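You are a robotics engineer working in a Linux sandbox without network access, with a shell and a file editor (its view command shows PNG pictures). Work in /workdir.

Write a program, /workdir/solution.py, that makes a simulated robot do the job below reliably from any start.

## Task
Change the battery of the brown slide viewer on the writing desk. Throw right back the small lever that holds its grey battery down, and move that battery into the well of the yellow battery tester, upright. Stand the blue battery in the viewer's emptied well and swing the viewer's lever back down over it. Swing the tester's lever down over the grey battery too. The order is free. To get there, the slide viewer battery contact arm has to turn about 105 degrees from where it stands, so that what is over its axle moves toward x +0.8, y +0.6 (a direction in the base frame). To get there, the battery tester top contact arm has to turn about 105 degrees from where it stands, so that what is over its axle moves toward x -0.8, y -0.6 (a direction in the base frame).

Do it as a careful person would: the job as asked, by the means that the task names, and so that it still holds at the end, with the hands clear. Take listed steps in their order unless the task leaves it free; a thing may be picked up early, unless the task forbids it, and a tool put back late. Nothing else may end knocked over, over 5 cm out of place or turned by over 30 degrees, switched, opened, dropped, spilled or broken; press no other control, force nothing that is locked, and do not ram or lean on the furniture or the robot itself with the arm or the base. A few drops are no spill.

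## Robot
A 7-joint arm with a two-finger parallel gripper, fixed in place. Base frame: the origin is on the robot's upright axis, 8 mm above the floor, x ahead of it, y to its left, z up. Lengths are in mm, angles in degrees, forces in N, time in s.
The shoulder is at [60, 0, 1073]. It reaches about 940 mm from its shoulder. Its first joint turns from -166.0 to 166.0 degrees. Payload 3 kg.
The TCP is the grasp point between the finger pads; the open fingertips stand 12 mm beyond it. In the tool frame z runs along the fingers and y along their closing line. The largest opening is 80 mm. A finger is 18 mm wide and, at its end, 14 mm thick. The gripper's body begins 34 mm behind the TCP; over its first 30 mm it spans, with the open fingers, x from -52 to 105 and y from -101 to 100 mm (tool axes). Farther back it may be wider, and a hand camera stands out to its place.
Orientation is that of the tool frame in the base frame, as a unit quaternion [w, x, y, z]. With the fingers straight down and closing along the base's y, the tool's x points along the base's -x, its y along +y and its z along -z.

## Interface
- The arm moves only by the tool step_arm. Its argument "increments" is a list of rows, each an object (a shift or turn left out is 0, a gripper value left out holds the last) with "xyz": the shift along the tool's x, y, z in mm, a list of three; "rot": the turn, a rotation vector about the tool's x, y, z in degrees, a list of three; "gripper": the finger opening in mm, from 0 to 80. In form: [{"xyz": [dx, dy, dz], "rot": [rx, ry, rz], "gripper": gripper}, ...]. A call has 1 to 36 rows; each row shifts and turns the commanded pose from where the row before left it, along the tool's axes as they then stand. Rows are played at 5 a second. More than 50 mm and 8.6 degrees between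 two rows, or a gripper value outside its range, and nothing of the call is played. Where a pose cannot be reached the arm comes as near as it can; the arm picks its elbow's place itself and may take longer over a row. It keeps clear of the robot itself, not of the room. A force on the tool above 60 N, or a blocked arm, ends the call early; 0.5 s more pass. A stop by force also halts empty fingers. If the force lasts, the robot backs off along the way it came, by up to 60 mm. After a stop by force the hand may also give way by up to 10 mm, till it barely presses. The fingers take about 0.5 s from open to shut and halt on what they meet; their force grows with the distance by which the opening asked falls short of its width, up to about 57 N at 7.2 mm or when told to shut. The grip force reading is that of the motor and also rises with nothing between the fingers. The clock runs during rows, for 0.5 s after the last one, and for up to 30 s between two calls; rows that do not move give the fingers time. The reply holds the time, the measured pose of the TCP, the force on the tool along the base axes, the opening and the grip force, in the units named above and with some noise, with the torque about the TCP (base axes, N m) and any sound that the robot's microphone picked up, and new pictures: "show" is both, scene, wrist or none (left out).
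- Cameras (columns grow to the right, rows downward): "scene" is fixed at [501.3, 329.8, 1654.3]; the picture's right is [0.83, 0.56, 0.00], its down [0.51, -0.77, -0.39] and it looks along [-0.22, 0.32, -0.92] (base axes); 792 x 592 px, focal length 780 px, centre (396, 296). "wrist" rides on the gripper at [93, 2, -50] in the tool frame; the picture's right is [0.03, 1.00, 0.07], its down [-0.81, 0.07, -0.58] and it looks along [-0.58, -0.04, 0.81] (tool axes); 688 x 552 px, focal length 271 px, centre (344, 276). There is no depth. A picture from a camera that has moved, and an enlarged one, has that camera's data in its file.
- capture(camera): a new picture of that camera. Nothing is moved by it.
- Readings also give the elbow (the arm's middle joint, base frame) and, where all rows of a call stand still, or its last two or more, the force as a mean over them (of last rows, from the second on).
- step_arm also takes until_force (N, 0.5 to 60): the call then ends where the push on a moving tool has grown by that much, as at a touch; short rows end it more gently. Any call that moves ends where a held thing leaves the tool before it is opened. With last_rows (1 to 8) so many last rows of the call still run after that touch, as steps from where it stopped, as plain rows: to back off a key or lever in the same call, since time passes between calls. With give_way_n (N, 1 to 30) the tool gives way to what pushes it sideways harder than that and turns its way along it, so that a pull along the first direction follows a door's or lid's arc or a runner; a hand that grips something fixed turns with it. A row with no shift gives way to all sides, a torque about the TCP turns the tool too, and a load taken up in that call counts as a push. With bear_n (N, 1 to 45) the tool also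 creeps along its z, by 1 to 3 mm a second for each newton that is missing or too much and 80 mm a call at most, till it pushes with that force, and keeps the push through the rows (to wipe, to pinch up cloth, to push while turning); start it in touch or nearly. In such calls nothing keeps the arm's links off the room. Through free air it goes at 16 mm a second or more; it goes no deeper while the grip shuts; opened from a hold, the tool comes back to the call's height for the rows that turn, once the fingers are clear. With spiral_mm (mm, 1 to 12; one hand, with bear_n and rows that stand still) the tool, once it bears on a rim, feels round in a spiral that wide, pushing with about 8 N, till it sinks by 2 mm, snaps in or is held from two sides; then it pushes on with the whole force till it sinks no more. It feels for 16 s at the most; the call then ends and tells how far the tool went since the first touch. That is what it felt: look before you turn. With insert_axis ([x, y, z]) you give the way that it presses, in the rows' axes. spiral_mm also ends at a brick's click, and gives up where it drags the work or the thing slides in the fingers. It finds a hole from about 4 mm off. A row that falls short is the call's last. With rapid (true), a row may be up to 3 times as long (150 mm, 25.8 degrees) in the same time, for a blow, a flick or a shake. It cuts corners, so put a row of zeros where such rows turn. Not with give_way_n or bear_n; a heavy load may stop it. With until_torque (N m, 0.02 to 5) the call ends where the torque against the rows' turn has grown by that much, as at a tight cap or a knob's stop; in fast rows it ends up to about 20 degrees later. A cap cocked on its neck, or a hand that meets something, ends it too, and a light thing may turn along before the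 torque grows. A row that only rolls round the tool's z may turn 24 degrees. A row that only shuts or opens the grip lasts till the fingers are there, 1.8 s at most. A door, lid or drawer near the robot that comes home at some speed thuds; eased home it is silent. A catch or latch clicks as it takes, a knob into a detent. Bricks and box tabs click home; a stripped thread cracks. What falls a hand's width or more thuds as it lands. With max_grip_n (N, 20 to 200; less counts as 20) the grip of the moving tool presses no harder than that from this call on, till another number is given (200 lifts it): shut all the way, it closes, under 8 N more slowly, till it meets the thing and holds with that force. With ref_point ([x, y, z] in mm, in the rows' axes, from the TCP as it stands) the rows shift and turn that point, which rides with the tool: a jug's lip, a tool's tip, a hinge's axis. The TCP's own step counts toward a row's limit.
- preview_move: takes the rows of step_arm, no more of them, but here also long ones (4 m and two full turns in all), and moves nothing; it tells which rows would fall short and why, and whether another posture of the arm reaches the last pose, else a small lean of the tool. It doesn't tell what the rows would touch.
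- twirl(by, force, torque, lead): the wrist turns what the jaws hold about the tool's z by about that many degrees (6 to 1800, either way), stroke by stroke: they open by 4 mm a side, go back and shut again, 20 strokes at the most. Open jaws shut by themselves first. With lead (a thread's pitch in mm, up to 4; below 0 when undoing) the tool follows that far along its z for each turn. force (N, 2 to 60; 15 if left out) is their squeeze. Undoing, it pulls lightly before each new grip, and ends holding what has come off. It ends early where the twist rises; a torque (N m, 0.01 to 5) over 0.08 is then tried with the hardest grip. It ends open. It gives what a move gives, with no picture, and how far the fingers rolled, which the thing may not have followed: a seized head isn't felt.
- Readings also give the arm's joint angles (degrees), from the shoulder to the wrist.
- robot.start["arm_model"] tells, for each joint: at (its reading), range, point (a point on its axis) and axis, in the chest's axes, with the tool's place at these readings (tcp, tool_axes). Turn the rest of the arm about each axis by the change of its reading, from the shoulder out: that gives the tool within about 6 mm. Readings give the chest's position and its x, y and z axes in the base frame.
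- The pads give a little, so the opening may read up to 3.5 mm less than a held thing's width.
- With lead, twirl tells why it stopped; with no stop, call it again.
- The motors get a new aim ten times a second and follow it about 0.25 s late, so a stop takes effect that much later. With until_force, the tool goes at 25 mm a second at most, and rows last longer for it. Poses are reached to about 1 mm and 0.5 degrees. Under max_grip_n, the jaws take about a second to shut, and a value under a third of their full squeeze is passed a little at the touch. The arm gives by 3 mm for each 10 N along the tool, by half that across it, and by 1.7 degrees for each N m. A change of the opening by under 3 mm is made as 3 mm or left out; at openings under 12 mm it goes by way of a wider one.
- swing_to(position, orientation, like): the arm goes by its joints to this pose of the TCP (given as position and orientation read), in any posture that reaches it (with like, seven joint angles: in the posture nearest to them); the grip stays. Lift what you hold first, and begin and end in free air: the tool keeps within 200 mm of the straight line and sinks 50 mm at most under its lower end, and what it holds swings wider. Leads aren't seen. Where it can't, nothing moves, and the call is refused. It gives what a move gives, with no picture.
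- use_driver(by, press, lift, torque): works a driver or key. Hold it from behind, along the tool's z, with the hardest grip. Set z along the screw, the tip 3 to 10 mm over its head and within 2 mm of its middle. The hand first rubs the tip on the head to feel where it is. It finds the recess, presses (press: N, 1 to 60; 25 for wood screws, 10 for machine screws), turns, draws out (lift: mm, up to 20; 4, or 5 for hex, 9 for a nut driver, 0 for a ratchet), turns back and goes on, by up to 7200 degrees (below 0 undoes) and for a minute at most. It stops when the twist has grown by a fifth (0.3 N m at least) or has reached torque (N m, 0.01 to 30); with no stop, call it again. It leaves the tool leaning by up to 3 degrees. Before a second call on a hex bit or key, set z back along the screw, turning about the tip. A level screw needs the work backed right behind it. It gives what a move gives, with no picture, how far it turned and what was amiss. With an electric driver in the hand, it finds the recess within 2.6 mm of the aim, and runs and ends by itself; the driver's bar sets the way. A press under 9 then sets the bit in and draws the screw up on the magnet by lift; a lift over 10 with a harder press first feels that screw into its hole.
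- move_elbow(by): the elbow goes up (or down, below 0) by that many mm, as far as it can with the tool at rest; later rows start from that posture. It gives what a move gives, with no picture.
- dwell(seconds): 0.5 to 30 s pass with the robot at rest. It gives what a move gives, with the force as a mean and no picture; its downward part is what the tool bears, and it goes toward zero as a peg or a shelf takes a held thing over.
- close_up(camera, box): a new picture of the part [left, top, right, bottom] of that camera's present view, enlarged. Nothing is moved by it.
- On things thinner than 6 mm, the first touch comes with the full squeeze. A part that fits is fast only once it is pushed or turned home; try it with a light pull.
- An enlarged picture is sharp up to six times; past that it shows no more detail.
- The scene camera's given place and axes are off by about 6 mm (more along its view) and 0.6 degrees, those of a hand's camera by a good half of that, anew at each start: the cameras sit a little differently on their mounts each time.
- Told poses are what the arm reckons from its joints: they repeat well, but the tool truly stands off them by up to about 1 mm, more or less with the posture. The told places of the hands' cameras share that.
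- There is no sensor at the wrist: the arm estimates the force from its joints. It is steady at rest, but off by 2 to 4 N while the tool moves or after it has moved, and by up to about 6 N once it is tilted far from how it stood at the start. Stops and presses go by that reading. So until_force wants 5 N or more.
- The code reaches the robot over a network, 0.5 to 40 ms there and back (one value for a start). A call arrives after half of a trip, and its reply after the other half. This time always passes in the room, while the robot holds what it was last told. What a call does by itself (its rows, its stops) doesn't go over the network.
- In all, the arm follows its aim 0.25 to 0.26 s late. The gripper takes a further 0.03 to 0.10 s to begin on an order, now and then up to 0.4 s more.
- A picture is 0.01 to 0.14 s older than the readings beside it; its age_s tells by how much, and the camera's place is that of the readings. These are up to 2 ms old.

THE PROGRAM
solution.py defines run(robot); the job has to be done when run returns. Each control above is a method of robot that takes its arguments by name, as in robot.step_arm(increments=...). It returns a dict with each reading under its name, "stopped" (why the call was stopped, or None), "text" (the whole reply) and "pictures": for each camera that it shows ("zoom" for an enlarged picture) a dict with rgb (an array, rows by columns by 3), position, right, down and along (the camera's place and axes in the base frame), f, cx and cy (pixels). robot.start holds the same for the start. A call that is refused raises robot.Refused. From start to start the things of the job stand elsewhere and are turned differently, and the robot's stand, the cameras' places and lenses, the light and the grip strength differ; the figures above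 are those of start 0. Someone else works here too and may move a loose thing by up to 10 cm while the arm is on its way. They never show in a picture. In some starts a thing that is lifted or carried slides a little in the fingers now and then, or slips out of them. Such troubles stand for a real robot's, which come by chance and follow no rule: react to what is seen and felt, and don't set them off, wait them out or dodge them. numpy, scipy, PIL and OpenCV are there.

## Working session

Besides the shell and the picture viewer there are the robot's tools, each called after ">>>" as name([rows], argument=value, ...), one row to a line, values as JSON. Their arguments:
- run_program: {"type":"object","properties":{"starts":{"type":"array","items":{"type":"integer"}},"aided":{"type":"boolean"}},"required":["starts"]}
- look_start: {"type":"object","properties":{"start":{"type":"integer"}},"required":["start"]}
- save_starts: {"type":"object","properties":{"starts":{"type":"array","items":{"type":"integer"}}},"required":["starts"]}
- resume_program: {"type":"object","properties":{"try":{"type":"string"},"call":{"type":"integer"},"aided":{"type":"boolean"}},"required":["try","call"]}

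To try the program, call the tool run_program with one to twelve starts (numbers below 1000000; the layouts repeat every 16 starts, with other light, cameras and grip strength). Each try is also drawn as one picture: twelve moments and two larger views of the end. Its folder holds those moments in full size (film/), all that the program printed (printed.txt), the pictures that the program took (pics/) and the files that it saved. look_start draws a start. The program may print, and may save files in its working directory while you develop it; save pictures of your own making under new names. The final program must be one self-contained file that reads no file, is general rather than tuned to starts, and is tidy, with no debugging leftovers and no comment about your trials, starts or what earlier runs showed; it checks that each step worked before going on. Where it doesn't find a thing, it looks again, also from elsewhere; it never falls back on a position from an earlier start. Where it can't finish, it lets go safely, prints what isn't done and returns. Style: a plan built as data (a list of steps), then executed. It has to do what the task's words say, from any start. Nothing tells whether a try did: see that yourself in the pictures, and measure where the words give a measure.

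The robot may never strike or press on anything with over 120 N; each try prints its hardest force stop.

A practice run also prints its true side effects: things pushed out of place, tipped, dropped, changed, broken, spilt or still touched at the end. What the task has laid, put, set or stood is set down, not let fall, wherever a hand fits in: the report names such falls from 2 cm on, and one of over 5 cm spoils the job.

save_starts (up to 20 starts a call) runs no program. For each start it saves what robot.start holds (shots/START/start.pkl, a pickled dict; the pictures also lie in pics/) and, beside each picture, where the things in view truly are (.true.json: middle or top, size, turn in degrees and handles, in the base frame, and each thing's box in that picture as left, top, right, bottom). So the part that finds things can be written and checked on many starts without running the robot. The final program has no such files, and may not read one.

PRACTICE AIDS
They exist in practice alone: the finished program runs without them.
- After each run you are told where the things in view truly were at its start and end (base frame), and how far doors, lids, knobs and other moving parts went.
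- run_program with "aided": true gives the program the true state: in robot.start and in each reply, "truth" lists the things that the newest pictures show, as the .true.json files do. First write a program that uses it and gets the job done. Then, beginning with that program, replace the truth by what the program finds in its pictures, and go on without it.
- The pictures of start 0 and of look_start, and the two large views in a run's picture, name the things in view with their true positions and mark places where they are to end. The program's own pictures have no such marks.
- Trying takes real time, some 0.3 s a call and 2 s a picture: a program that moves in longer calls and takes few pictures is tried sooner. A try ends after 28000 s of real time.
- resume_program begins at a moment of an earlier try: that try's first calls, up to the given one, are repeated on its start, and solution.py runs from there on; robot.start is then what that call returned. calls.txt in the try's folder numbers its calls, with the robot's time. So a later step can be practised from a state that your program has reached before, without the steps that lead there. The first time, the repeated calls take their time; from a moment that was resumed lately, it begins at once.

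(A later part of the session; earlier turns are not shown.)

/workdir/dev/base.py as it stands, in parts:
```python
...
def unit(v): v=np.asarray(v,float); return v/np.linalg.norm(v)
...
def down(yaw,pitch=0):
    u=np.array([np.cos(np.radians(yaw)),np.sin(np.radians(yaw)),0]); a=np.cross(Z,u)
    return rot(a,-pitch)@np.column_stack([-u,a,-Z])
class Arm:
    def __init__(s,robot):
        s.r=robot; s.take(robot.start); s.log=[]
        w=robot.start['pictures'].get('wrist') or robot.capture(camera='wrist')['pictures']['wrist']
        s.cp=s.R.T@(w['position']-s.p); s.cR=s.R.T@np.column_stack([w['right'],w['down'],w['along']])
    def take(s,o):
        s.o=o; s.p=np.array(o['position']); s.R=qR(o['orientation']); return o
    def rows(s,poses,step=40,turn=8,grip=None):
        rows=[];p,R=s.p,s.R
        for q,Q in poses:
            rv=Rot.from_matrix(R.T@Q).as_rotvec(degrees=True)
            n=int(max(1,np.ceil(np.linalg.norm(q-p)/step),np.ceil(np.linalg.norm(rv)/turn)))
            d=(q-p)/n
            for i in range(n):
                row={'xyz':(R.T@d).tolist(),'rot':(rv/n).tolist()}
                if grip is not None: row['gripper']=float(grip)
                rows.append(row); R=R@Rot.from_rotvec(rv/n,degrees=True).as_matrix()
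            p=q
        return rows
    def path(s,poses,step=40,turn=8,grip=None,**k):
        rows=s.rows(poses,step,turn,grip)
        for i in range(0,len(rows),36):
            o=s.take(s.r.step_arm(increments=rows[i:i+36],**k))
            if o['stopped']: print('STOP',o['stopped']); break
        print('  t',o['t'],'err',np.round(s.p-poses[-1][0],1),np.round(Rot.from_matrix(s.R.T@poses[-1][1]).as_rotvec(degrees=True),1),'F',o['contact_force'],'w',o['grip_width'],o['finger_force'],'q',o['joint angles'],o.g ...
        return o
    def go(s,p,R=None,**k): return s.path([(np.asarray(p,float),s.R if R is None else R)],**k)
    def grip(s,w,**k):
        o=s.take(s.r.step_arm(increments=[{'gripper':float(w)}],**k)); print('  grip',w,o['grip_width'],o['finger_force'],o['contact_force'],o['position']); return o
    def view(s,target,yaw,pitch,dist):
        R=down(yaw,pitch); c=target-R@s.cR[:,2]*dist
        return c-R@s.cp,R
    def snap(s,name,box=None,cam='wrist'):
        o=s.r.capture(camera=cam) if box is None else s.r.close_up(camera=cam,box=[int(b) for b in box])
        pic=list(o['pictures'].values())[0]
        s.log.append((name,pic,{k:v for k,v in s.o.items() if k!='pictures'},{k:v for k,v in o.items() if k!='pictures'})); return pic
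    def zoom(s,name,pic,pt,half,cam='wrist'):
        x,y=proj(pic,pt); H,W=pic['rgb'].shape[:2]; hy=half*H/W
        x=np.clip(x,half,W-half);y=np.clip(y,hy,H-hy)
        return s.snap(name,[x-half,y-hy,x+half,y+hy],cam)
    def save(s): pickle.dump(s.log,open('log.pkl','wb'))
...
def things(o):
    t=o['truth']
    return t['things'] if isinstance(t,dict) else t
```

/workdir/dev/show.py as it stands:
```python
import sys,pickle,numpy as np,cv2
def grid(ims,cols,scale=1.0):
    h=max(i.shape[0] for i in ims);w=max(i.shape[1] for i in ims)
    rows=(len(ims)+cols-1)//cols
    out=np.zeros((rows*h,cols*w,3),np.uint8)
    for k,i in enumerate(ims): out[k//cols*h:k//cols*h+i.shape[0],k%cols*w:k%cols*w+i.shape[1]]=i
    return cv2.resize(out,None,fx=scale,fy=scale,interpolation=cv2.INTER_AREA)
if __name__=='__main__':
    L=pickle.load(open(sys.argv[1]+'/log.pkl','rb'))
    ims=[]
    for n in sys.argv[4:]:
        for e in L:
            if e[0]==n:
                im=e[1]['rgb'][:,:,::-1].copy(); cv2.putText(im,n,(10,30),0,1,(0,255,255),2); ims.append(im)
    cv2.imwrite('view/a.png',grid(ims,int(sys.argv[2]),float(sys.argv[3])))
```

View /workdir/view/a.png

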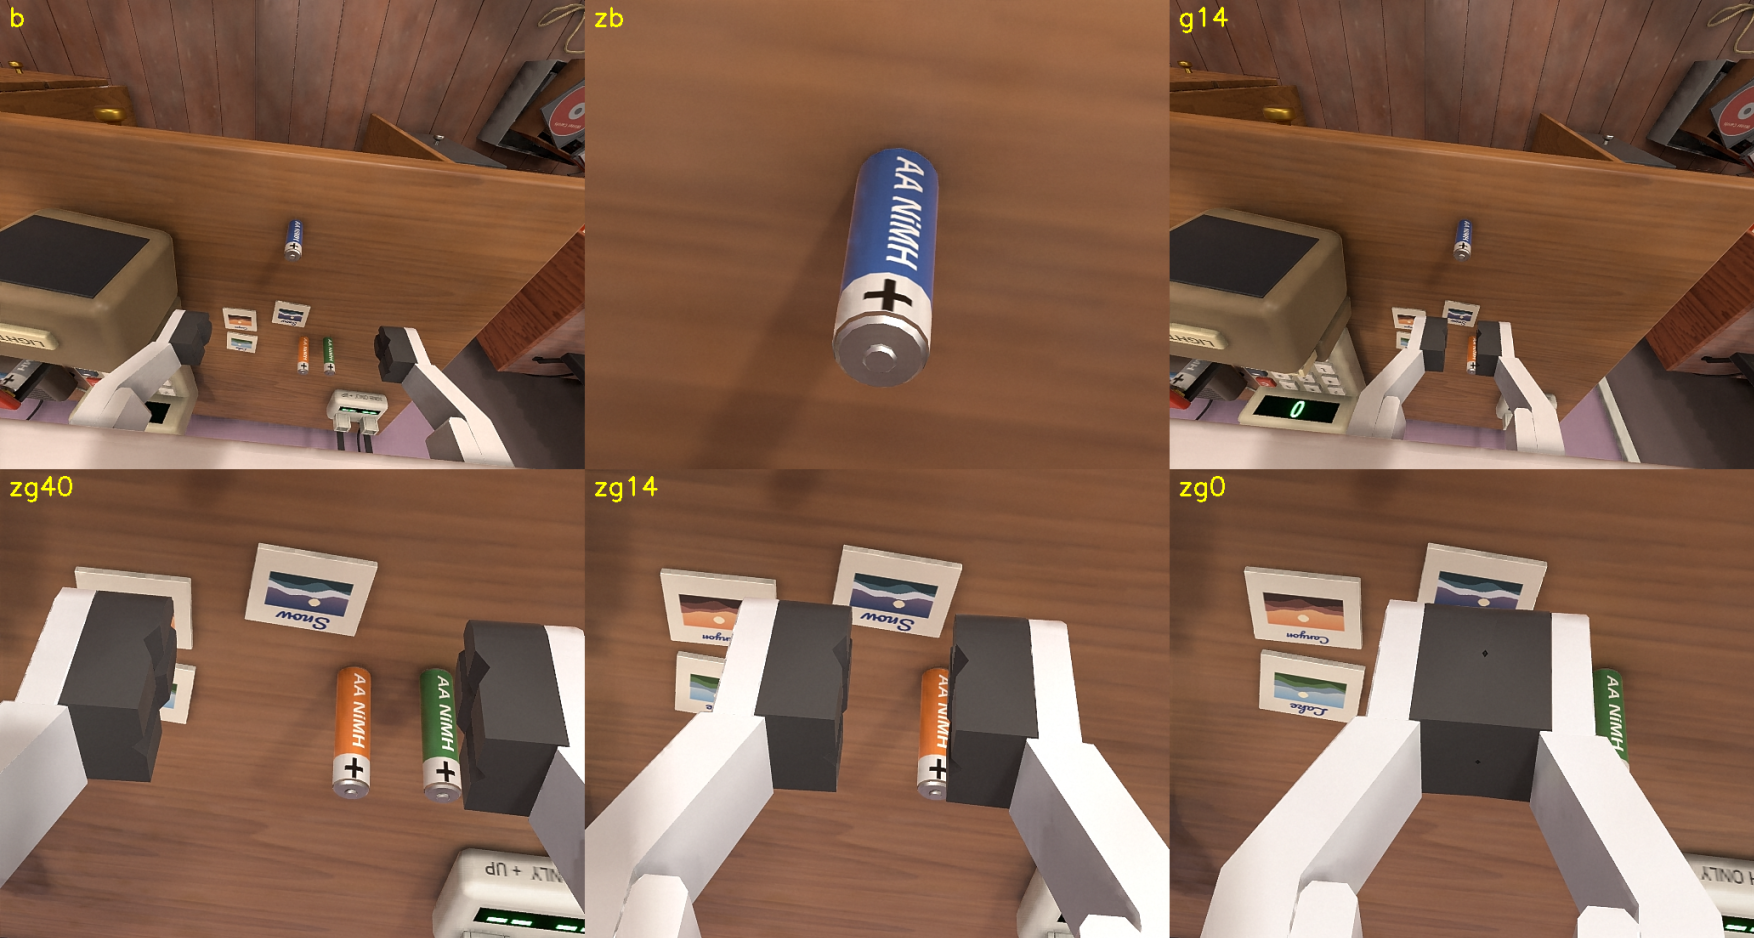

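View /workdir/runs/002_start0/film.png

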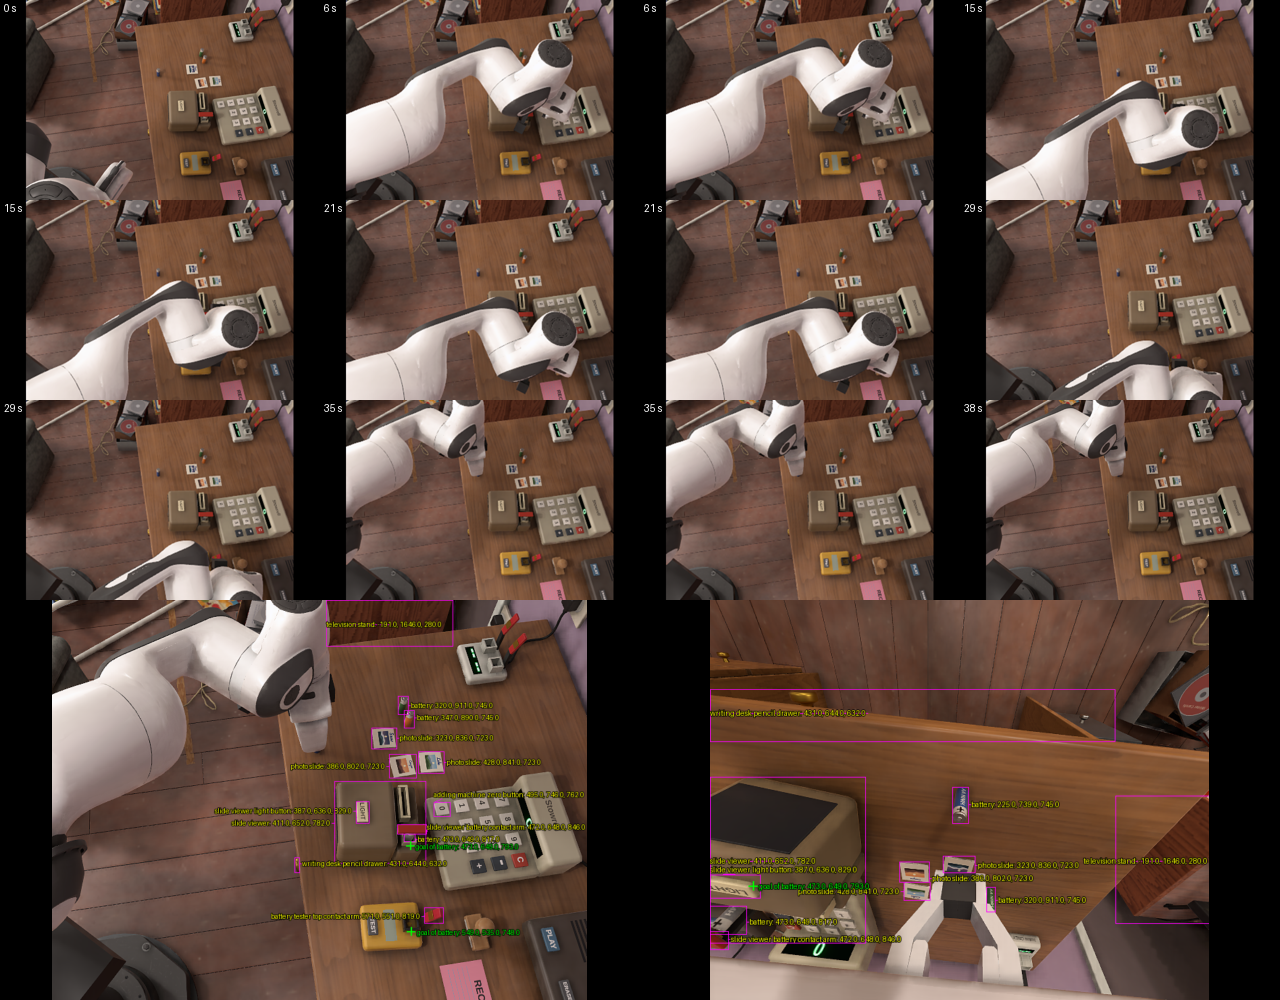

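```bash
cd /workdir; cat > dev/e2.py <<'E'
def run(robot):
    A=Arm(robot)
    T=things(robot.start); g=lambda n:[t for t in T if t['name']==n]
    vl=g('slide viewer battery contact arm')[0]
    u=unit(np.cross(vl['axis'],Z)); yaw=np.degrees(np.arctan2(u[1],u[0])); pv=np.array(vl['pivot'])
    R=down(yaw,0)
    at=lambda ang,r:pv+r*(-u*np.cos(np.radians(ang))+Z*np.sin(np.radians(ang)))
    tgt=at(2,33)+Z*60
    A.go(tgt,R,grip=30)
    for i in range(3):
        o=A.take(robot.step_arm(increments=[{}])); print('zero',np.round(A.p-tgt,1))
    for i in range(3): A.go(tgt,R)
    for i in range(4):
        o=A.take(robot.step_arm(increments=[{'xyz':[0.3,0,0]}])); print('small',np.round(R.T@(A.p-tgt),1))
    A.go(at(2,33)+Z*3,R,step=15)
    A.grip(0,max_grip_n=20)
    for a0 in range(2,110,12):
        o=A.path([(at(a,33)+Z*3,R) for a in (a0+4,a0+8,a0+12)],show='wrist')
        print(a0+12,[(t.get('now'),t['centre']) for t in things(o) if t['name'] in('slide viewer battery contact arm','slide viewer')],o['torque'])
        if a0 in (2,50,98): A.zoom(f'l{a0}',o['pictures']['wrist'],A.p,130)
    print(o['text'])
    A.grip(30)
    A.go(A.p+Z*40)
    c=np.array(g('slide viewer battery well')[0]['top'])+Z*40
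    A.go(*A.view(c,yaw,0,190))
    p=A.snap('o'); A.zoom('zo',p,c,85)
    A.go(c+Z*60)
    for h in (30,20,12,8,4,0,-3):
        A.go(c+Z*h,R,step=10,until_force=8)
    p=A.snap('g'); A.zoom('zg',p,c,130)
    A.go(c+Z*80)
    A.save()
E
cat dev/base.py dev/e2.py > solution.py
```

```text
(no output)
```

>>> run_program(starts=[0], aided=true)

```text
start 0: the program ran to its end; ended at 38 s after 41 calls; force stops 0; side effects: none; picture: runs/003_start0/film.png
truly, at the start (base frame, mm): slide viewer battery contact arm middle [472.0, 648.0, 846.0], turned to 2.1 degrees (shut 0.0, open 110.0); battery middle [473.0, 649.0, 817.0], turned -55.0 degrees; battery tester well top [549.0, 535.0, 748.0], turned -53.0 degrees; television stand middle [-191.0, 1646.0, 280.0], turned -48.0 degrees; battery tester top contact arm middle [571.0, 551.0, 819.0], turned to 110.0 degrees (shut 0.0, open 110.0); battery middle [225.0, 739.0, 745.0], turned -47.0 degrees; slide viewer battery well top [473.0, 649.0, 793.0], turned -55.0 degrees; battery tester test button middle [499.0, 497.0, 750.0], slid to -0.0 (shut 0.0, open 3.0); battery tester middle [526.0, 518.0, 759.0], turned -53.0 degrees
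truly, at the end (base frame, mm): slide viewer battery contact arm middle [491.0, 645.0, 845.0], turned to 1.6 degrees (shut 0.0, open 110.0); battery middle [492.0, 646.0, 817.0], turned -52.0 degrees; battery tester well top [549.0, 535.0, 748.0], turned -53.0 degrees; television stand middle [-191.0, 1646.0, 280.0], turned -48.0 degrees; battery tester top contact arm middle [571.0, 551.0, 819.0], turned to 110.0 degrees (shut 0.0, open 110.0); slide viewer battery well top [492.0, 646.0, 793.0], turned -52.0 degrees; slide viewer light button middle [406.0, 628.0, 829.0], slid to -0.0 (shut 0.0, open 3.0); slide viewer middle [429.0, 646.0, 782.0], turned -52.0 degrees; adding machine zero button middle [495.0, 746.0, 761.0], slid to -0.0 (shut 0.0, open 3.0); adding machine three button middle [574.0, 714.0, 761.0], slid to -0.0 (shut 0.0, open 3.0); adding machine two button middle [548.0, 742.0, 761.0], slid to -0.0 (shut 0.0, open 3.0); adding machine plus button middle [600.0, 685.0, 761.0], slid to -0.0 (shut 0.0, open 3.0); adding machine one button middle [523.0, 771.0, 761.0], slid to -0.0 (shut 0.0, open 3.0); adding machine six button middle [602.0, 739.0, 761.0], slid to -0.0 (shut 0.0, open 3.0); adding machine five button middle [576.0, 767.0, 761.0], slid to -0.0 (shut 0.0, open 3.0); battery tester test button middle [499.0, 497.0, 750.0], slid to -0.0 (shut 0.0, open 3.0)
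truly, parts that move: slide viewer battery contact arm turns from 0 (shut) to 110 (open) degrees: 2.1 at the start, 1.2 to 10.6 on the way, 1.6 at the end; battery tester top contact arm turns from 0 (shut) to 110 (open) degrees: 110 at the start, 110 to 110 on the way, 110 at the end; battery tester test button slides from 0 (shut) to 3 (open) mm: -0 at the start, -0 to -0 on the way, -0 at the end; slide viewer light button slides from 0 (shut) to 3 (open) mm: -0 at the start, -0 to -0 on the way, -0 at the end; adding machine zero button slides from 0 (shut) to 3 (open) mm: -0 at the start, -0 to -0 on the way, -0 at the end; adding machine two button slides from 0 (shut) to 3 (open) mm: -0 at the start, -0 to -0 on the way, -0 at the end; adding machine three button slides from 0 (shut) to 3 (open) mm: -0 at the start, -0 to -0 on the way, -0 at the end; adding machine one button slides from 0 (shut) to 3 (open) mm: -0 at the start, -0 to -0 on the way, -0 at the end
 a turn about the tool's z of: [100.0, -240.0]
chest position: [0.1, 0.1, 1073.0]
chest axes: [[1.0, 0.0, 0.0], [0.0, 1.0, -0.0001], [0.0, 0.0001, 1.0]]
  grip 30 29.8 0.1 [-0.2, 1.1, -1.3] [498.1, 666.4, 879.5]
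  t 26.2 err [-0.2  1.  -0.8] [ 0.3  0.3 -0.6] F [-0.4, -0.1, 0.0] w 29.8 0.0 q [52.2, 61.8, 10.4, 44.6, -9.8, 73.9, 25.5] 
  t 27.3 err [ 0.1 -1.   0.8] [-0.1  0.1 -0. ] F [-1.2, -0.4, -0.6] w 29.8 0.1 q [50.5, 46.4, 11.6, 69.4, -9.4, 65.1, 27.8] 
  t 28.4 err [0.  1.3 0. ] [ 0.1 -0.1 -0. ] F [-0.7, -1.0, -2.0] w 29.8 0.0 q [50.9, 53.5, 10.9, 63.4, -9.8, 63.9, 27.0] 
  t 30.1 err [ 0.6 -0.6 -0.7] [-0.1 -0.  -0. ] F [-0.8, -1.1, 0.1] w 29.8 0.0 q [50.8, 55.6, 10.6, 64.4, -10.1, 60.9, 27.0] 
STOP stopped in row 1: the force on the tool changed by as much as was asked; the commanded pose now lies on the row's line, as far along as the tool got
  t 31.2 err [0.  0.1 7.8] [-0.1 -0.1 -0. ] F [-1.0, -1.1, 1.1] w 29.8 0.2 q [50.9, 55.8, 10.6, 64.0, -10.1, 61.1, 27.1] 
STOP stopped in row 2: the force on the tool changed by as much as was asked; the commanded pose now lies on the row's line, as far along as the tool got
  t 32.3 err [-0.3 -0.2 15.8] [-0.1 -0.1 -0. ] F [-2.1, -1.5, 2.5] w 29.8 0.8 q [50.9, 55.7, 10.6, 64.2, -10.1, 61.0, 27.1] 
STOP stopped in row 2: the force on the tool changed by as much as was asked; the commanded pose now lies on the row's line, as far along as the tool got
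  t 33.4 err [-0.1  0.  19.7] [-0.2 -0.1 -0.1] F [-2.6, -2.5, 3.4] w 29.8 0.2 q [51.0, 55.8, 10.6, 64.1, -10.1, 61.1, 27.2] 
STOP stopped in row 2: the force on the tool changed by as much as was asked; the commanded pose now lies on the row's line, as far along as the tool got
  t 34.5 err [-0.3 -0.3 23.7] [-0.1 -0.1 -0. ] F [-2.1, -1.5, 2.9] w 29.8 0.0 q [51.0, 55.7, 10.6, 64.2, -10.1, 61.0, 27.1] 
STOP stopped in row 2: the force on the tool changed by as much as was asked; the commanded pose now lies on the row's line, as far along as the tool got
  t 35.6 err [ 0.1  0.  27.7] [-0.1 -0.  -0. ] F [0.0, 0.1, 3.0] w 29.8 0.4 q [51.0, 55.8, 10.5, 64.1, -10.1, 61.0, 27.1] 
STOP stopped in row 2: the force on the tool changed by as much as was asked; the commanded pose now lies on the row's line, as far along as the tool got
  t 36.6 err [-0.1 -0.1 30.6] [-0.2 -0.1 -0. ] F [-0.4, -1.9, 3.0] w 29.8 0.2 q [51.0, 55.8, 10.5, 64.1, -10.1, 61.1, 27.1] 
  t 37.7 err [ 0.1 -0.8 -1.1] [ 0.5  0.3 -0. ] F [0.6, 0.1, -1.2] w 29.8 0.0 q [50.5, 51.4, 11.1, 64.4, -9.4, 64.7, 26.7]
```

```bash
cd /workdir; d=$(ls -d runs/* | tail -1); cut -c1-150 $d/printed.txt; python3 dev/show.py $d 3 0.7 l2 l50 l98 zo g zg
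```

```text
  t 3.0 err [-0.  -0.4 -1.1] [ 0.  -0.1 -0.1] F [1.2, 1.4, -0.7] w 29.6 0.0 q [50.2, 49.0, 11.6, 69.7, -9.8, 62.3, 27.7] 
zero [ 0.2 -0.8 -0.7]
zero [ 0.2 -0.7 -0.6]
zero [ 0.2 -0.7 -0.6]
  t 5.9 err [0.3 0.5 0.7] [ 0.   0.  -0.1] F [0.1, -0.1, 0.5] w 29.6 0.0 q [50.2, 49.2, 11.5, 69.2, -9.8, 62.6, 27.7] 
  t 6.7 err [-0.2  0.  -0.1] [ 0.   0.  -0.1] F [0.2, -0.4, -0.5] w 29.6 0.0 q [50.2, 49.0, 11.5, 69.5, -9.8, 62.3, 27.7] 
  t 7.4 err [-0.2  0.  -0.3] [0.  0.  0.4] F [-0.2, -0.1, -1.6] w 29.6 0.0 q [50.2, 49.1, 11.6, 69.5, -9.9, 62.4, 27.2] 
small [0.2 0.1 0.3]
small [0.2 0.1 0.3]
small [1.  0.1 0.3]
small [0.9 0.2 0.3]
  t 11.8 err [-0.3  0.1  0.2] [ 0.   0.  -0.1] F [0.3, 0.8, -0.7] w 29.6 0.0 q [50.6, 53.7, 10.9, 69.9, -10.4, 57.4, 28.0] 
  grip 0 15.2 17.1 [0.2, -0.8, -0.7] [461.9, 640.8, 849.1]
  t 14.6 err [-0.5  0.1 -1.6] [-0.1 -0.1 -0. ] F [-1.1, 0.7, -4.6] w 15.2 16.9 q [50.6, 53.4, 10.9, 69.6, -10.4, 58.1, 27.9] 
14 [(4.4, [473.0, 649.0, 851.0]), (None, [413.0, 654.0, 784.0])] [-0.04, 0.01, -0.13]
  t 15.9 err [ 0.5 -0.5  1.7] [0.2 0.2 0.1] F [-1.7, 0.6, -4.3] w 15.2 17.1 q [50.4, 52.8, 11.1, 69.2, -10.2, 58.6, 27.5] 
26 [(9.0, [476.0, 650.0, 861.0]), (None, [421.0, 658.0, 789.0])] [-0.11, -0.01, 0.06]
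  t 17.1 err [-0.7  0.1 -0.9] [0.  0.  0.4] F [-2.0, 0.1, -6.2] w 15.1 16.8 q [50.6, 53.6, 11.1, 67.3, -10.3, 60.1, 27.2] 
38 [(10.6, [477.0, 652.0, 864.0]), (None, [424.0, 661.0, 790.0])] [-0.6, 0.2, 0.21]
  t 18.2 err [-0.4  0.5  0.2] [-0.1 -0.1 -0.3] F [-2.7, -2.0, -4.4] w 15.0 16.2 q [50.7, 54.4, 11.0, 64.6, -10.1, 62.0, 27.3] 
50 [(8.4, [482.0, 655.0, 870.0]), (None, [427.0, 661.0, 797.0])] [-0.13, 0.15, 0.29]
  t 19.4 err [ 0.2 -0.5  0.4] [-0.1  0.1  0.4] F [-2.7, -1.5, -5.4] w 15.0 17.2 q [50.8, 55.3, 10.9, 62.5, -10.3, 63.0, 26.7] 
62 [(5.6, [487.0, 658.0, 874.0]), (None, [431.0, 660.0, 803.0])] [-0.23, -0.06, 0.21]
  t 20.6 err [ 0.1 -0.4  0.1] [-0.  -0.3 -0.4] F [-2.9, -4.0, -4.3] w 15.0 16.9 q [50.9, 57.0, 10.8, 59.0, -9.9, 64.9, 26.6] 
74 [(2.4, [492.0, 661.0, 876.0]), (None, [433.0, 661.0, 809.0])] [-0.21, -0.03, 0.26]
  t 21.8 err [-0.3 -0.7 -0.6] [ 0.2 -0.4  0.4] F [-4.4, -4.2, -5.9] w 15.1 17.6 q [51.0, 59.1, 10.9, 55.2, -9.8, 66.8, 25.4] 
86 [(1.3, [497.0, 665.0, 876.0]), (None, [436.0, 662.0, 811.0])] [-0.43, 0.27, 0.35]
  t 22.9 err [0.8 0.2 0.8] [-0.1  0.2 -0. ] F [-3.3, -5.4, -4.6] w 15.6 20.3 q [51.6, 61.4, 10.5, 50.8, -10.1, 68.4, 25.6] 
98 [(1.6, [503.0, 670.0, 876.0]), (None, [440.0, 663.0, 814.0])] [-0.31, 0.02, 0.45]
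  t 24.1 err [-0.4 -0.   0.1] [-0.1  0.3  0.1] F [-2.9, -2.5, -3.7] w 15.8 21.6 q [51.9, 63.9, 10.4, 46.5, -10.1, 70.0, 25.1] 
110 [(1.7, [507.0, 674.0, 873.0]), (None, [442.0, 665.0, 814.0])] [-0.28, 0.27, 0.38]
t: 24.1
position: [497.9, 666.4, 879.1]
orientation: [0.003, -0.3, 0.954, 0.0]
contact_force: [-2.9, -2.5, -3.7]
torque: [-0.28, 0.27, 0.38]
grip_width: 15.8
finger_force: 21.6
joint angles: [51.9, 63.9, 10.4, 46.5, -10.1, 70.0, 25.1]
elbow: [245.1, 260.9, 1139.0]
joints allow a turn about the tool's z of: [100.0, -240.0]
chest position: [0.1, 0.1, 1073.0]
chest axes: [[1.0, 0.0, 0.0], [0.0, 1.0, -0.0001], [0.0, 0.0001, 1.0]]
  grip 30 29.8 0.1 [-0.2, 1.1, -1.3] [498.1, 666.4, 879.5]
  t 26.2 err [-0.2  1.  -0.8] [ 0.3  0.3 -0.6] F [-0.4, -0.1, 0.0] w 29.8 0.0 q [52.2, 61.8, 10.4, 44.6, -9.8, 73.9, 25.5] 
  t 27.3 err [ 0.1 -1.   0.8] [-0.1  0.1 -0. ] F [-1.2, -0.4, -0.6] w 29.8 0.1 q [50.5, 46.4, 11.6, 69.4, -9.4, 65.1, 27.8] 
  t 28.4 err [0.  1.3 0. ] [ 0.1 -0.1 -0. ] F [-0.7, -1.0, -2.0] w 29.8 0.0 q [50.9, 53.5, 10.9, 63.4, -9.8, 63.9, 27.0] 
  t 30.1 err [ 0.6 -0.6 -0.7] [-0.1 -0.  -0. ] F [-0.8, -1.1, 0.1] w 29.8 0.0 q [50.8, 55.6, 10.6, 64.4, -10.1, 60.9, 27.0] 
STOP stopped in row 1: the force on the tool changed by as much as was asked; the commanded pose now lies on the row's line, as far along as the tool 
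  t 31.2 err [0.  0.1 7.8] [-0.1 -0.1 -0. ] F [-1.0, -1.1, 1.1] w 29.8 0.2 q [50.9, 55.8, 10.6, 64.0, -10.1, 61.1, 27.1] 
STOP stopped in row 2: the force on the tool changed by as much as was asked; the commanded pose now lies on the row's line, as far along as the tool 
  t 32.3 err [-0.3 -0.2 15.8] [-0.1 -0.1 -0. ] F [-2.1, -1.5, 2.5] w 29.8 0.8 q [50.9, 55.7, 10.6, 64.2, -10.1, 61.0, 27.1] 
STOP stopped in row 2: the force on the tool changed by as much as was asked; the commanded pose now lies on the row's line, as far along as the tool 
  t 33.4 err [-0.1  0.  19.7] [-0.2 -0.1 -0.1] F [-2.6, -2.5, 3.4] w 29.8 0.2 q [51.0, 55.8, 10.6, 64.1, -10.1, 61.1, 27.2] 
STOP stopped in row 2: the force on the tool changed by as much as was asked; the commanded pose now lies on the row's line, as far along as the tool 
  t 34.5 err [-0.3 -0.3 23.7] [-0.1 -0.1 -0. ] F [-2.1, -1.5, 2.9] w 29.8 0.0 q [51.0, 55.7, 10.6, 64.2, -10.1, 61.0, 27.1] 
STOP stopped in row 2: the force on the tool changed by as much as was asked; the commanded pose now lies on the row's line, as far along as the tool 
  t 35.6 err [ 0.1  0.  27.7] [-0.1 -0.  -0. ] F [0.0, 0.1, 3.0] w 29.8 0.4 q [51.0, 55.8, 10.5, 64.1, -10.1, 61.0, 27.1] 
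STOP stopped in row 2: the force on the tool changed by as much as was asked; the commanded pose now lies on the row's line, as far along as the tool 
  t 36.6 err [-0.1 -0.1 30.6] [-0.2 -0.1 -0. ] F [-0.4, -1.9, 3.0] w 29.8 0.2 q [51.0, 55.8, 10.5, 64.1, -10.1, 61.1, 27.1] 
  t 37.7 err [ 0.1 -0.8 -1.1] [ 0.5  0.3 -0. ] F [0.6, 0.1, -1.2] w 29.8 0.0 q [50.5, 51.4, 11.1, 64.4, -9.4, 64.7, 26.7] 
```

View /workdir/view/a.png

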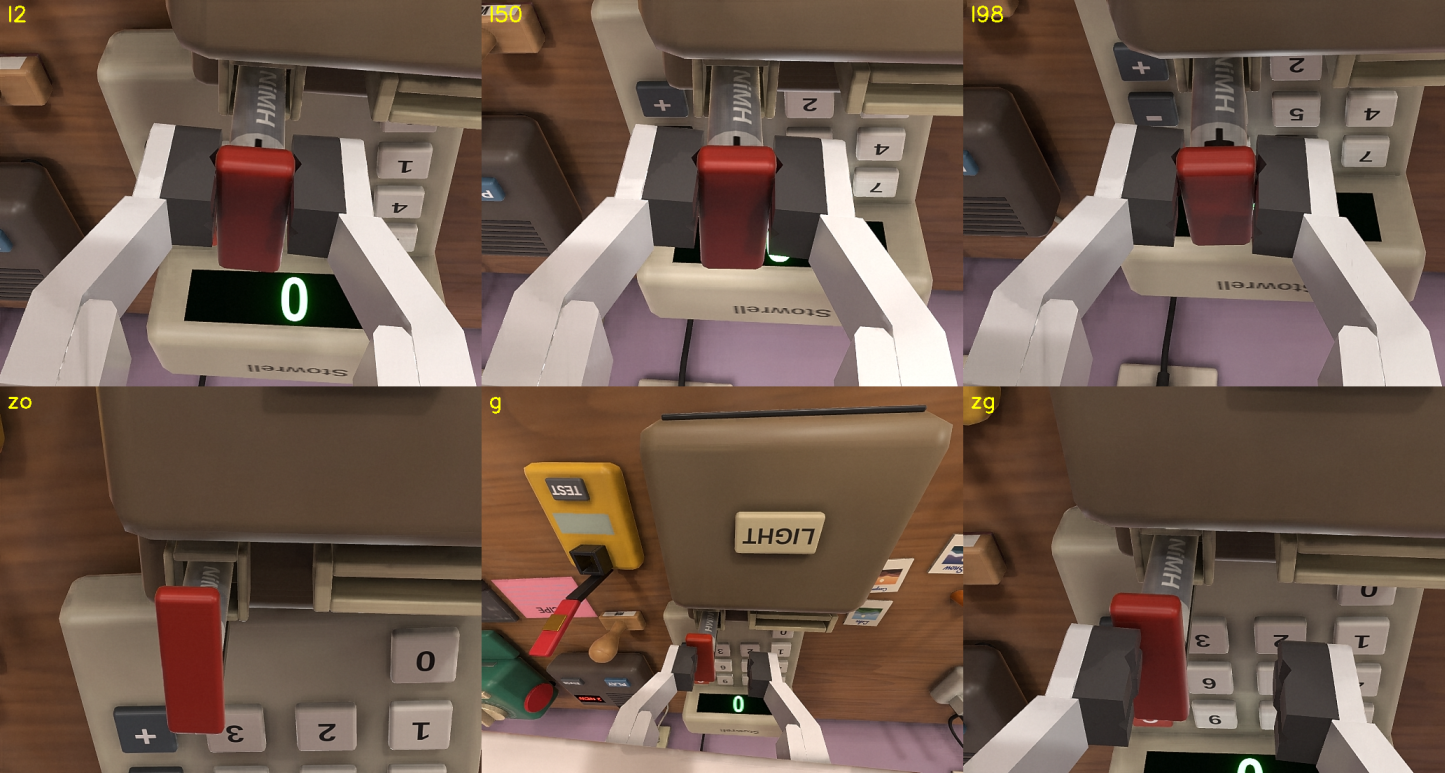

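```bash
cd /workdir; python3 - <<'E'
s=open('dev/base.py').read()
s=s.replace("s.r=robot; s.take(robot.start); s.log=[]","s.r=robot; s.take(robot.start); s.log=[]; s.ap,s.aR=s.p,s.R")
s=s.replace("rows=[];p,R=s.p,s.R","rows=[];p,R=s.ap,s.aR")
s=s.replace("""        print('  t',o['t']""","""        s.ap,s.aR=poses[-1]
        if o['stopped']: s.ap,s.aR=s.p,s.R
        print('  t',o['t']""")
s=s.replace(""",'q',o['joint angles'],o.get('sound',''))""",""",'q4',o['joint angles'][3],[l for l in o['text'].split('\\n') if 'sound' in l or 'hear' in l])""")
s=s.replace("print('STOP',o['stopped'])","print('STOP',o['stopped'][:80])")
open('dev/base.py','w').write(s)
E
cat > dev/e3.py <<'E'
def run(robot):
    A=Arm(robot)
    T=things(robot.start); g=lambda n:[t for t in T if t['name']==n]
    def rep(tag,o,pre):
        print(tag,[(t.get('now'),t.get('pivot')) for t in things(o) if t['name'].startswith(pre) and 'arm' in t['name']])
    vl=g('slide viewer battery contact arm')[0]
    u=unit(np.cross(vl['axis'],Z)); yaw=np.degrees(np.arctan2(u[1],u[0])); pv=np.array(vl['pivot'])
    at=lambda ang,r:pv+r*(-u*np.cos(np.radians(ang))+Z*np.sin(np.radians(ang)))
    def pose(ang,r,p,ref):
        R=down(yaw,p); return at(ang,r)-R@np.array(ref,float),R
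    p,R=pose(2,34,24,[0,0,5])
    A.go(p+Z*50,R,grip=30); A.go(p,R,step=15)
    A.grip(0,max_grip_n=20)
    for a0 in range(2,30,14):
        o=A.path([pose(a,34,26-a,[0,0,5]) for a in (a0+3.5,a0+7,a0+10.5,a0+14)],show='wrist'); rep(a0+14,o,'slide')
    o=A.grip(30,show='wrist'); rep('rel',o,'slide')
    A.go(A.ap+Z*30,A.aR); o=A.grip(0,show='wrist'); rep('up',o,'slide')
    p,R=pose(30,48,24,[-9,0,4])
    A.go(p+Z*30,R); A.go(p,R,step=10)
    for a0 in range(30,110,16):
        o=A.path([pose(a,41,24,[-9,0,4]) for a in (a0+4,a0+8,a0+12,a0+16)],show='wrist'); rep(a0+16,o,'slide')
        if a0 in(30,62,94): A.zoom(f'l{a0}',o['pictures']['wrist'],A.p,130)
    o=A.go(A.ap+Z*40-u*20,A.aR,show='wrist'); rep('end',o,'slide')
    vl=g('battery tester top contact arm')[0]
    u=unit(np.cross(vl['axis'],Z)); yaw=np.degrees(np.arctan2(u[1],u[0])); pv=np.array(vl['pivot'])
    p,R=pose(125,42,0,[9,0,5])
    A.go([p[0],p[1],A.ap[2]],R); A.go(p,R,step=15)
    for a0 in range(125,50,-15):
        o=A.path([pose(a,41,0,[9,0,5]) for a in (a0-5,a0-10,a0-15)],show='wrist'); rep(a0-15,o,'battery')
        if a0 in(125,95,65): A.zoom(f't{a0}',o['pictures']['wrist'],A.p,130)
    o=A.go(A.ap+Z*40,A.aR,show='wrist'); rep('end',o,'battery')
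    A.save()
E
cat dev/base.py dev/e3.py > solution.py
```

```text
(no output)
```

>>> run_program(starts=[0], aided=true)

```text
start 0: the program ran to its end; ended at 35 s after 30 calls; force stops 0; side effects: none; picture: runs/004_start0/film.png
truly, at the start (base frame, mm): slide viewer battery contact arm middle [472.0, 648.0, 846.0], turned to 2.1 degrees (shut 0.0, open 110.0); battery middle [473.0, 649.0, 817.0], turned -55.0 degrees; battery tester well top [549.0, 535.0, 748.0], turned -53.0 degrees; television stand middle [-191.0, 1646.0, 280.0], turned -48.0 degrees; battery tester top contact arm middle [571.0, 551.0, 819.0], turned to 110.0 degrees (shut 0.0, open 110.0); battery middle [225.0, 739.0, 745.0], turned -47.0 degrees; slide viewer battery well top [473.0, 649.0, 793.0], turned -55.0 degrees; battery tester test button middle [499.0, 497.0, 750.0], slid to -0.0 (shut 0.0, open 3.0); battery tester middle [526.0, 518.0, 759.0], turned -53.0 degrees
truly, at the end (base frame, mm): slide viewer battery contact arm middle [485.0, 657.0, 853.0], turned to 23.4 degrees (shut 0.0, open 110.0); battery middle [484.0, 657.0, 817.0], turned -47.0 degrees; battery tester well top [527.0, 519.0, 748.0], turned -53.0 degrees; television stand middle [-191.0, 1646.0, 280.0], turned -48.0 degrees; battery tester top contact arm middle [542.0, 530.0, 820.0], turned to 87.4 degrees (shut 0.0, open 110.0); battery middle [225.0, 739.0, 745.0], turned -47.0 degrees; slide viewer battery well top [484.0, 657.0, 793.0], turned -47.0 degrees; battery tester middle [503.0, 501.0, 759.0], turned -53.0 degrees; battery tester test button middle [476.0, 481.0, 750.0], slid to -0.0 (shut 0.0, open 3.0); rubber stamp middle [653.0, 591.0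, 759.0], turned -48.0 degrees; adding machine plus button middle [600.0, 685.0, 762.0], slid to -0.0 (shut 0.0, open 3.0); slide viewer middle [422.0, 651.0, 782.0], turned -47.0 degrees; adding machine three button middle [574.0, 713.0, 762.0], slid to -0.0 (shut 0.0, open 3.0); index card middle [695.0, 487.0, 722.0], turned -48.0 degrees; adding machine minus button middle [628.0, 710.0, 762.0], slid to -0.0 (shut 0.0, open 3.0); adding machine two button middle [548.0, 742.0, 762.0], slid to -0.0 (shut 0.0, open 3.0)
truly, parts that move: slide viewer battery contact arm turns from 0 (shut) to 110 (open) degrees: 2.1 at the start, 2.1 to 29.1 on the way, 23.4 at the end; battery tester top contact arm turns from 0 (shut) to 110 (open) degrees: 110 at the start, 87.4 to 110 on the way, 87.4 at the end; battery tester test button slides from 0 (shut) to 3 (open) mm: -0 at the start, -0 to -0 on the way, -0 at the end; slide viewer light button slides from 0 (shut) to 3 (open) mm: -0 at the start, -0 to -0 on the way, -0 at the end; adding machine zero button slides from 0 (shut) to 3 (open) mm: -0 at the start, -0 to -0 on the way, -0 at the end; adding machine two button slides from 0 (shut) to 3 (open) mm: -0 at the start, -0 to -0 on the way, -0 at the end; adding machine three button slides from 0 (shut) to 3 (open) mm: -0 at the start, -0 to -0 on the way, -0 at the end; adding machine one button slides from 0 (shut) to 3 (open) mm: -0 at the start, -0 to -0 on the way, -0 at the end
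.0 q4 94.0 []
  t 4.9 err [ 1.  -0.6 -0.1] [-0.   0.1 -0. ] F [-0.5, 0.8, 0.1] w 29.6 0.1 q4 92.8 []
  grip 0 15.2 17.1 [0.2, 0.2, 0.3] [460.2, 639.0, 850.7]
  t 8.7 err [ 1.  -0.3 -0.7] [-0.1  0.1  0.1] F [-0.5, 1.2, -0.1] w 15.2 17.0 q4 81.7 []
16 [(15.3, [490.0, 659.0, 845.0])]
  t 10.1 err [ 1.1 -0.3 -0.7] [-0.3  0.2  0.4] F [0.6, -2.7, -0.8] w 15.2 16.3 q4 61.6 []
30 [(29.0, [490.0, 660.0, 845.0])]
  grip 30 30.2 0.0 [-0.6, -0.4, -0.5] [465.8, 643.3, 866.4]
rel [(29.1, [490.0, 660.0, 845.0])]
  t 11.8 err [ 0.4  0.2 -0.3] [-0.  -0.1  0.1] F [0.4, 0.8, -1.5] w 30.2 0.0 q4 60.9 []
  grip 0 0.7 0.0 [0.8, 0.3, -0.8] [465.7, 643.3, 896.6]
up [(29.1, [490.0, 660.0, 845.0])]
  t 15.6 err [ 0.7  0.2 -0.1] [-0.3  0.1  0. ] F [-0.9, 0.7, 1.2] w 0.7 0.0 q4 97.5 []
  t 16.8 err [-0.8 -0.2 -0.1] [-0.3 -0.  -0. ] F [-2.4, -0.2, 2.3] w 0.7 0.0 q4 97.1 []
  t 18.1 err [ 0.8 -0.1 -0.8] [-0.3 -0.  -0.1] F [-1.6, 0.9, -0.2] w 0.7 0.0 q4 93.8 []
46 [(23.4, [498.0, 670.0, 845.0])]
  t 19.5 err [0.4 0.1 0.2] [-0.3 -0.  -0.1] F [0.4, 0.4, 1.3] w 0.7 0.0 q4 91.6 []
62 [(23.4, [498.0, 670.0, 845.0])]
  t 20.9 err [0.8 0.3 0.5] [-0.3 -0.  -0.1] F [-0.7, 1.2, 1.0] w 0.7 0.0 q4 88.8 []
78 [(23.4, [498.0, 670.0, 845.0])]
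  t 22.4 err [ 0.6 -0.1  0.1] [-0.3 -0.  -0.1] F [-1.6, -0.8, -0.8] w 0.7 0.0 q4 85.6 []
94 [(23.4, [498.0, 670.0, 845.0])]
  t 23.8 err [ 0.5 -0.4 -0.4] [-0.3 -0.  -0.1] F [-1.9, 2.2, -0.5] w 0.7 0.1 q4 82.5 []
110 [(23.4, [498.0, 670.0, 845.0])]
  t 24.9 err [ 0.4 -0.4 -0. ] [-0.3  0.1 -0.1] F [1.0, 0.7, 1.0] w 0.7 0.2 q4 88.6 []
end [(23.4, [498.0, 670.0, 845.0])]
  t 26.3 err [-0.5  0.4 -0.6] [ 0.3 -0.  -0. ] F [-0.8, -0.2, 0.9] w 0.7 0.1 q4 58.5 []
  t 28.0 err [0.6 0.4 0.1] [-0.   0.1 -0.3] F [0.7, -0.3, -0.3] w 0.7 0.0 q4 59.5 []
  t 29.2 err [ 0.6  0.6 -0. ] [-0.1  0.1 -0.3] F [1.0, -0.1, 0.0] w 0.7 0.1 q4 64.7 []
110 [(108.4, [563.0, 546.0, 800.0])]
  t 30.4 err [ 0.9  0.1 -0.3] [-0.   0.1 -0.3] F [-2.0, -0.8, -0.7] w 0.7 0.1 q4 69.6 []
95 [(102.4, [559.0, 542.0, 800.0])]
  t 31.5 err [ 1.   0.2 -0.3] [-0.1  0.1 -0.3] F [-1.4, -0.5, -0.9] w 0.7 0.0 q4 73.8 []
80 [(96.9, [553.0, 538.0, 800.0])]
  t 32.7 err [ 0.2  0.3 -0.5] [-0.1  0.1 -0.3] F [1.6, 1.2, -2.1] w 0.7 0.1 q4 77.9 []
65 [(88.6, [550.0, 536.0, 800.0])]
  t 33.9 err [ 0.7 -0.2 -0.3] [-0.1  0.1 -0.3] F [0.2, 1.4, -0.3] w 0.7 0.0 q4 81.0 []
50 [(87.5, [543.0, 531.0, 800.0])]
  t 34.7 err [ 0.4  0.  -0.8] [ 0.   0.  -0.3] F [0.3, 0.9, -0.7] w 0.7 0.1 q4 81.2 []
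end [(87.4, [542.0, 530.0, 800.0])]
```

```bash
cd /workdir; d=$(ls -d runs/* | tail -1); cut -c1-150 $d/printed.txt | head -24; python3 dev/show.py $d 3 0.6 l30 l62 l94 t125 t95 t65
```

```text
  t 3.5 err [ 1.2 -0.7  0.5] [-0.   0.1 -0. ] F [-0.8, -0.6, 1.5] w 29.6 0.0 q4 94.0 []
  t 4.9 err [ 1.  -0.6 -0.1] [-0.   0.1 -0. ] F [-0.5, 0.8, 0.1] w 29.6 0.1 q4 92.8 []
  grip 0 15.2 17.1 [0.2, 0.2, 0.3] [460.2, 639.0, 850.7]
  t 8.7 err [ 1.  -0.3 -0.7] [-0.1  0.1  0.1] F [-0.5, 1.2, -0.1] w 15.2 17.0 q4 81.7 []
16 [(15.3, [490.0, 659.0, 845.0])]
  t 10.1 err [ 1.1 -0.3 -0.7] [-0.3  0.2  0.4] F [0.6, -2.7, -0.8] w 15.2 16.3 q4 61.6 []
30 [(29.0, [490.0, 660.0, 845.0])]
  grip 30 30.2 0.0 [-0.6, -0.4, -0.5] [465.8, 643.3, 866.4]
rel [(29.1, [490.0, 660.0, 845.0])]
  t 11.8 err [ 0.4  0.2 -0.3] [-0.  -0.1  0.1] F [0.4, 0.8, -1.5] w 30.2 0.0 q4 60.9 []
  grip 0 0.7 0.0 [0.8, 0.3, -0.8] [465.7, 643.3, 896.6]
up [(29.1, [490.0, 660.0, 845.0])]
  t 15.6 err [ 0.7  0.2 -0.1] [-0.3  0.1  0. ] F [-0.9, 0.7, 1.2] w 0.7 0.0 q4 97.5 []
  t 16.8 err [-0.8 -0.2 -0.1] [-0.3 -0.  -0. ] F [-2.4, -0.2, 2.3] w 0.7 0.0 q4 97.1 []
  t 18.1 err [ 0.8 -0.1 -0.8] [-0.3 -0.  -0.1] F [-1.6, 0.9, -0.2] w 0.7 0.0 q4 93.8 []
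46 [(23.4, [498.0, 670.0, 845.0])]
  t 19.5 err [0.4 0.1 0.2] [-0.3 -0.  -0.1] F [0.4, 0.4, 1.3] w 0.7 0.0 q4 91.6 []
62 [(23.4, [498.0, 670.0, 845.0])]
  t 20.9 err [0.8 0.3 0.5] [-0.3 -0.  -0.1] F [-0.7, 1.2, 1.0] w 0.7 0.0 q4 88.8 []
78 [(23.4, [498.0, 670.0, 845.0])]
  t 22.4 err [ 0.6 -0.1  0.1] [-0.3 -0.  -0.1] F [-1.6, -0.8, -0.8] w 0.7 0.0 q4 85.6 []
94 [(23.4, [498.0, 670.0, 845.0])]
  t 23.8 err [ 0.5 -0.4 -0.4] [-0.3 -0.  -0.1] F [-1.9, 2.2, -0.5] w 0.7 0.1 q4 82.5 []
110 [(23.4, [498.0, 670.0, 845.0])]
```

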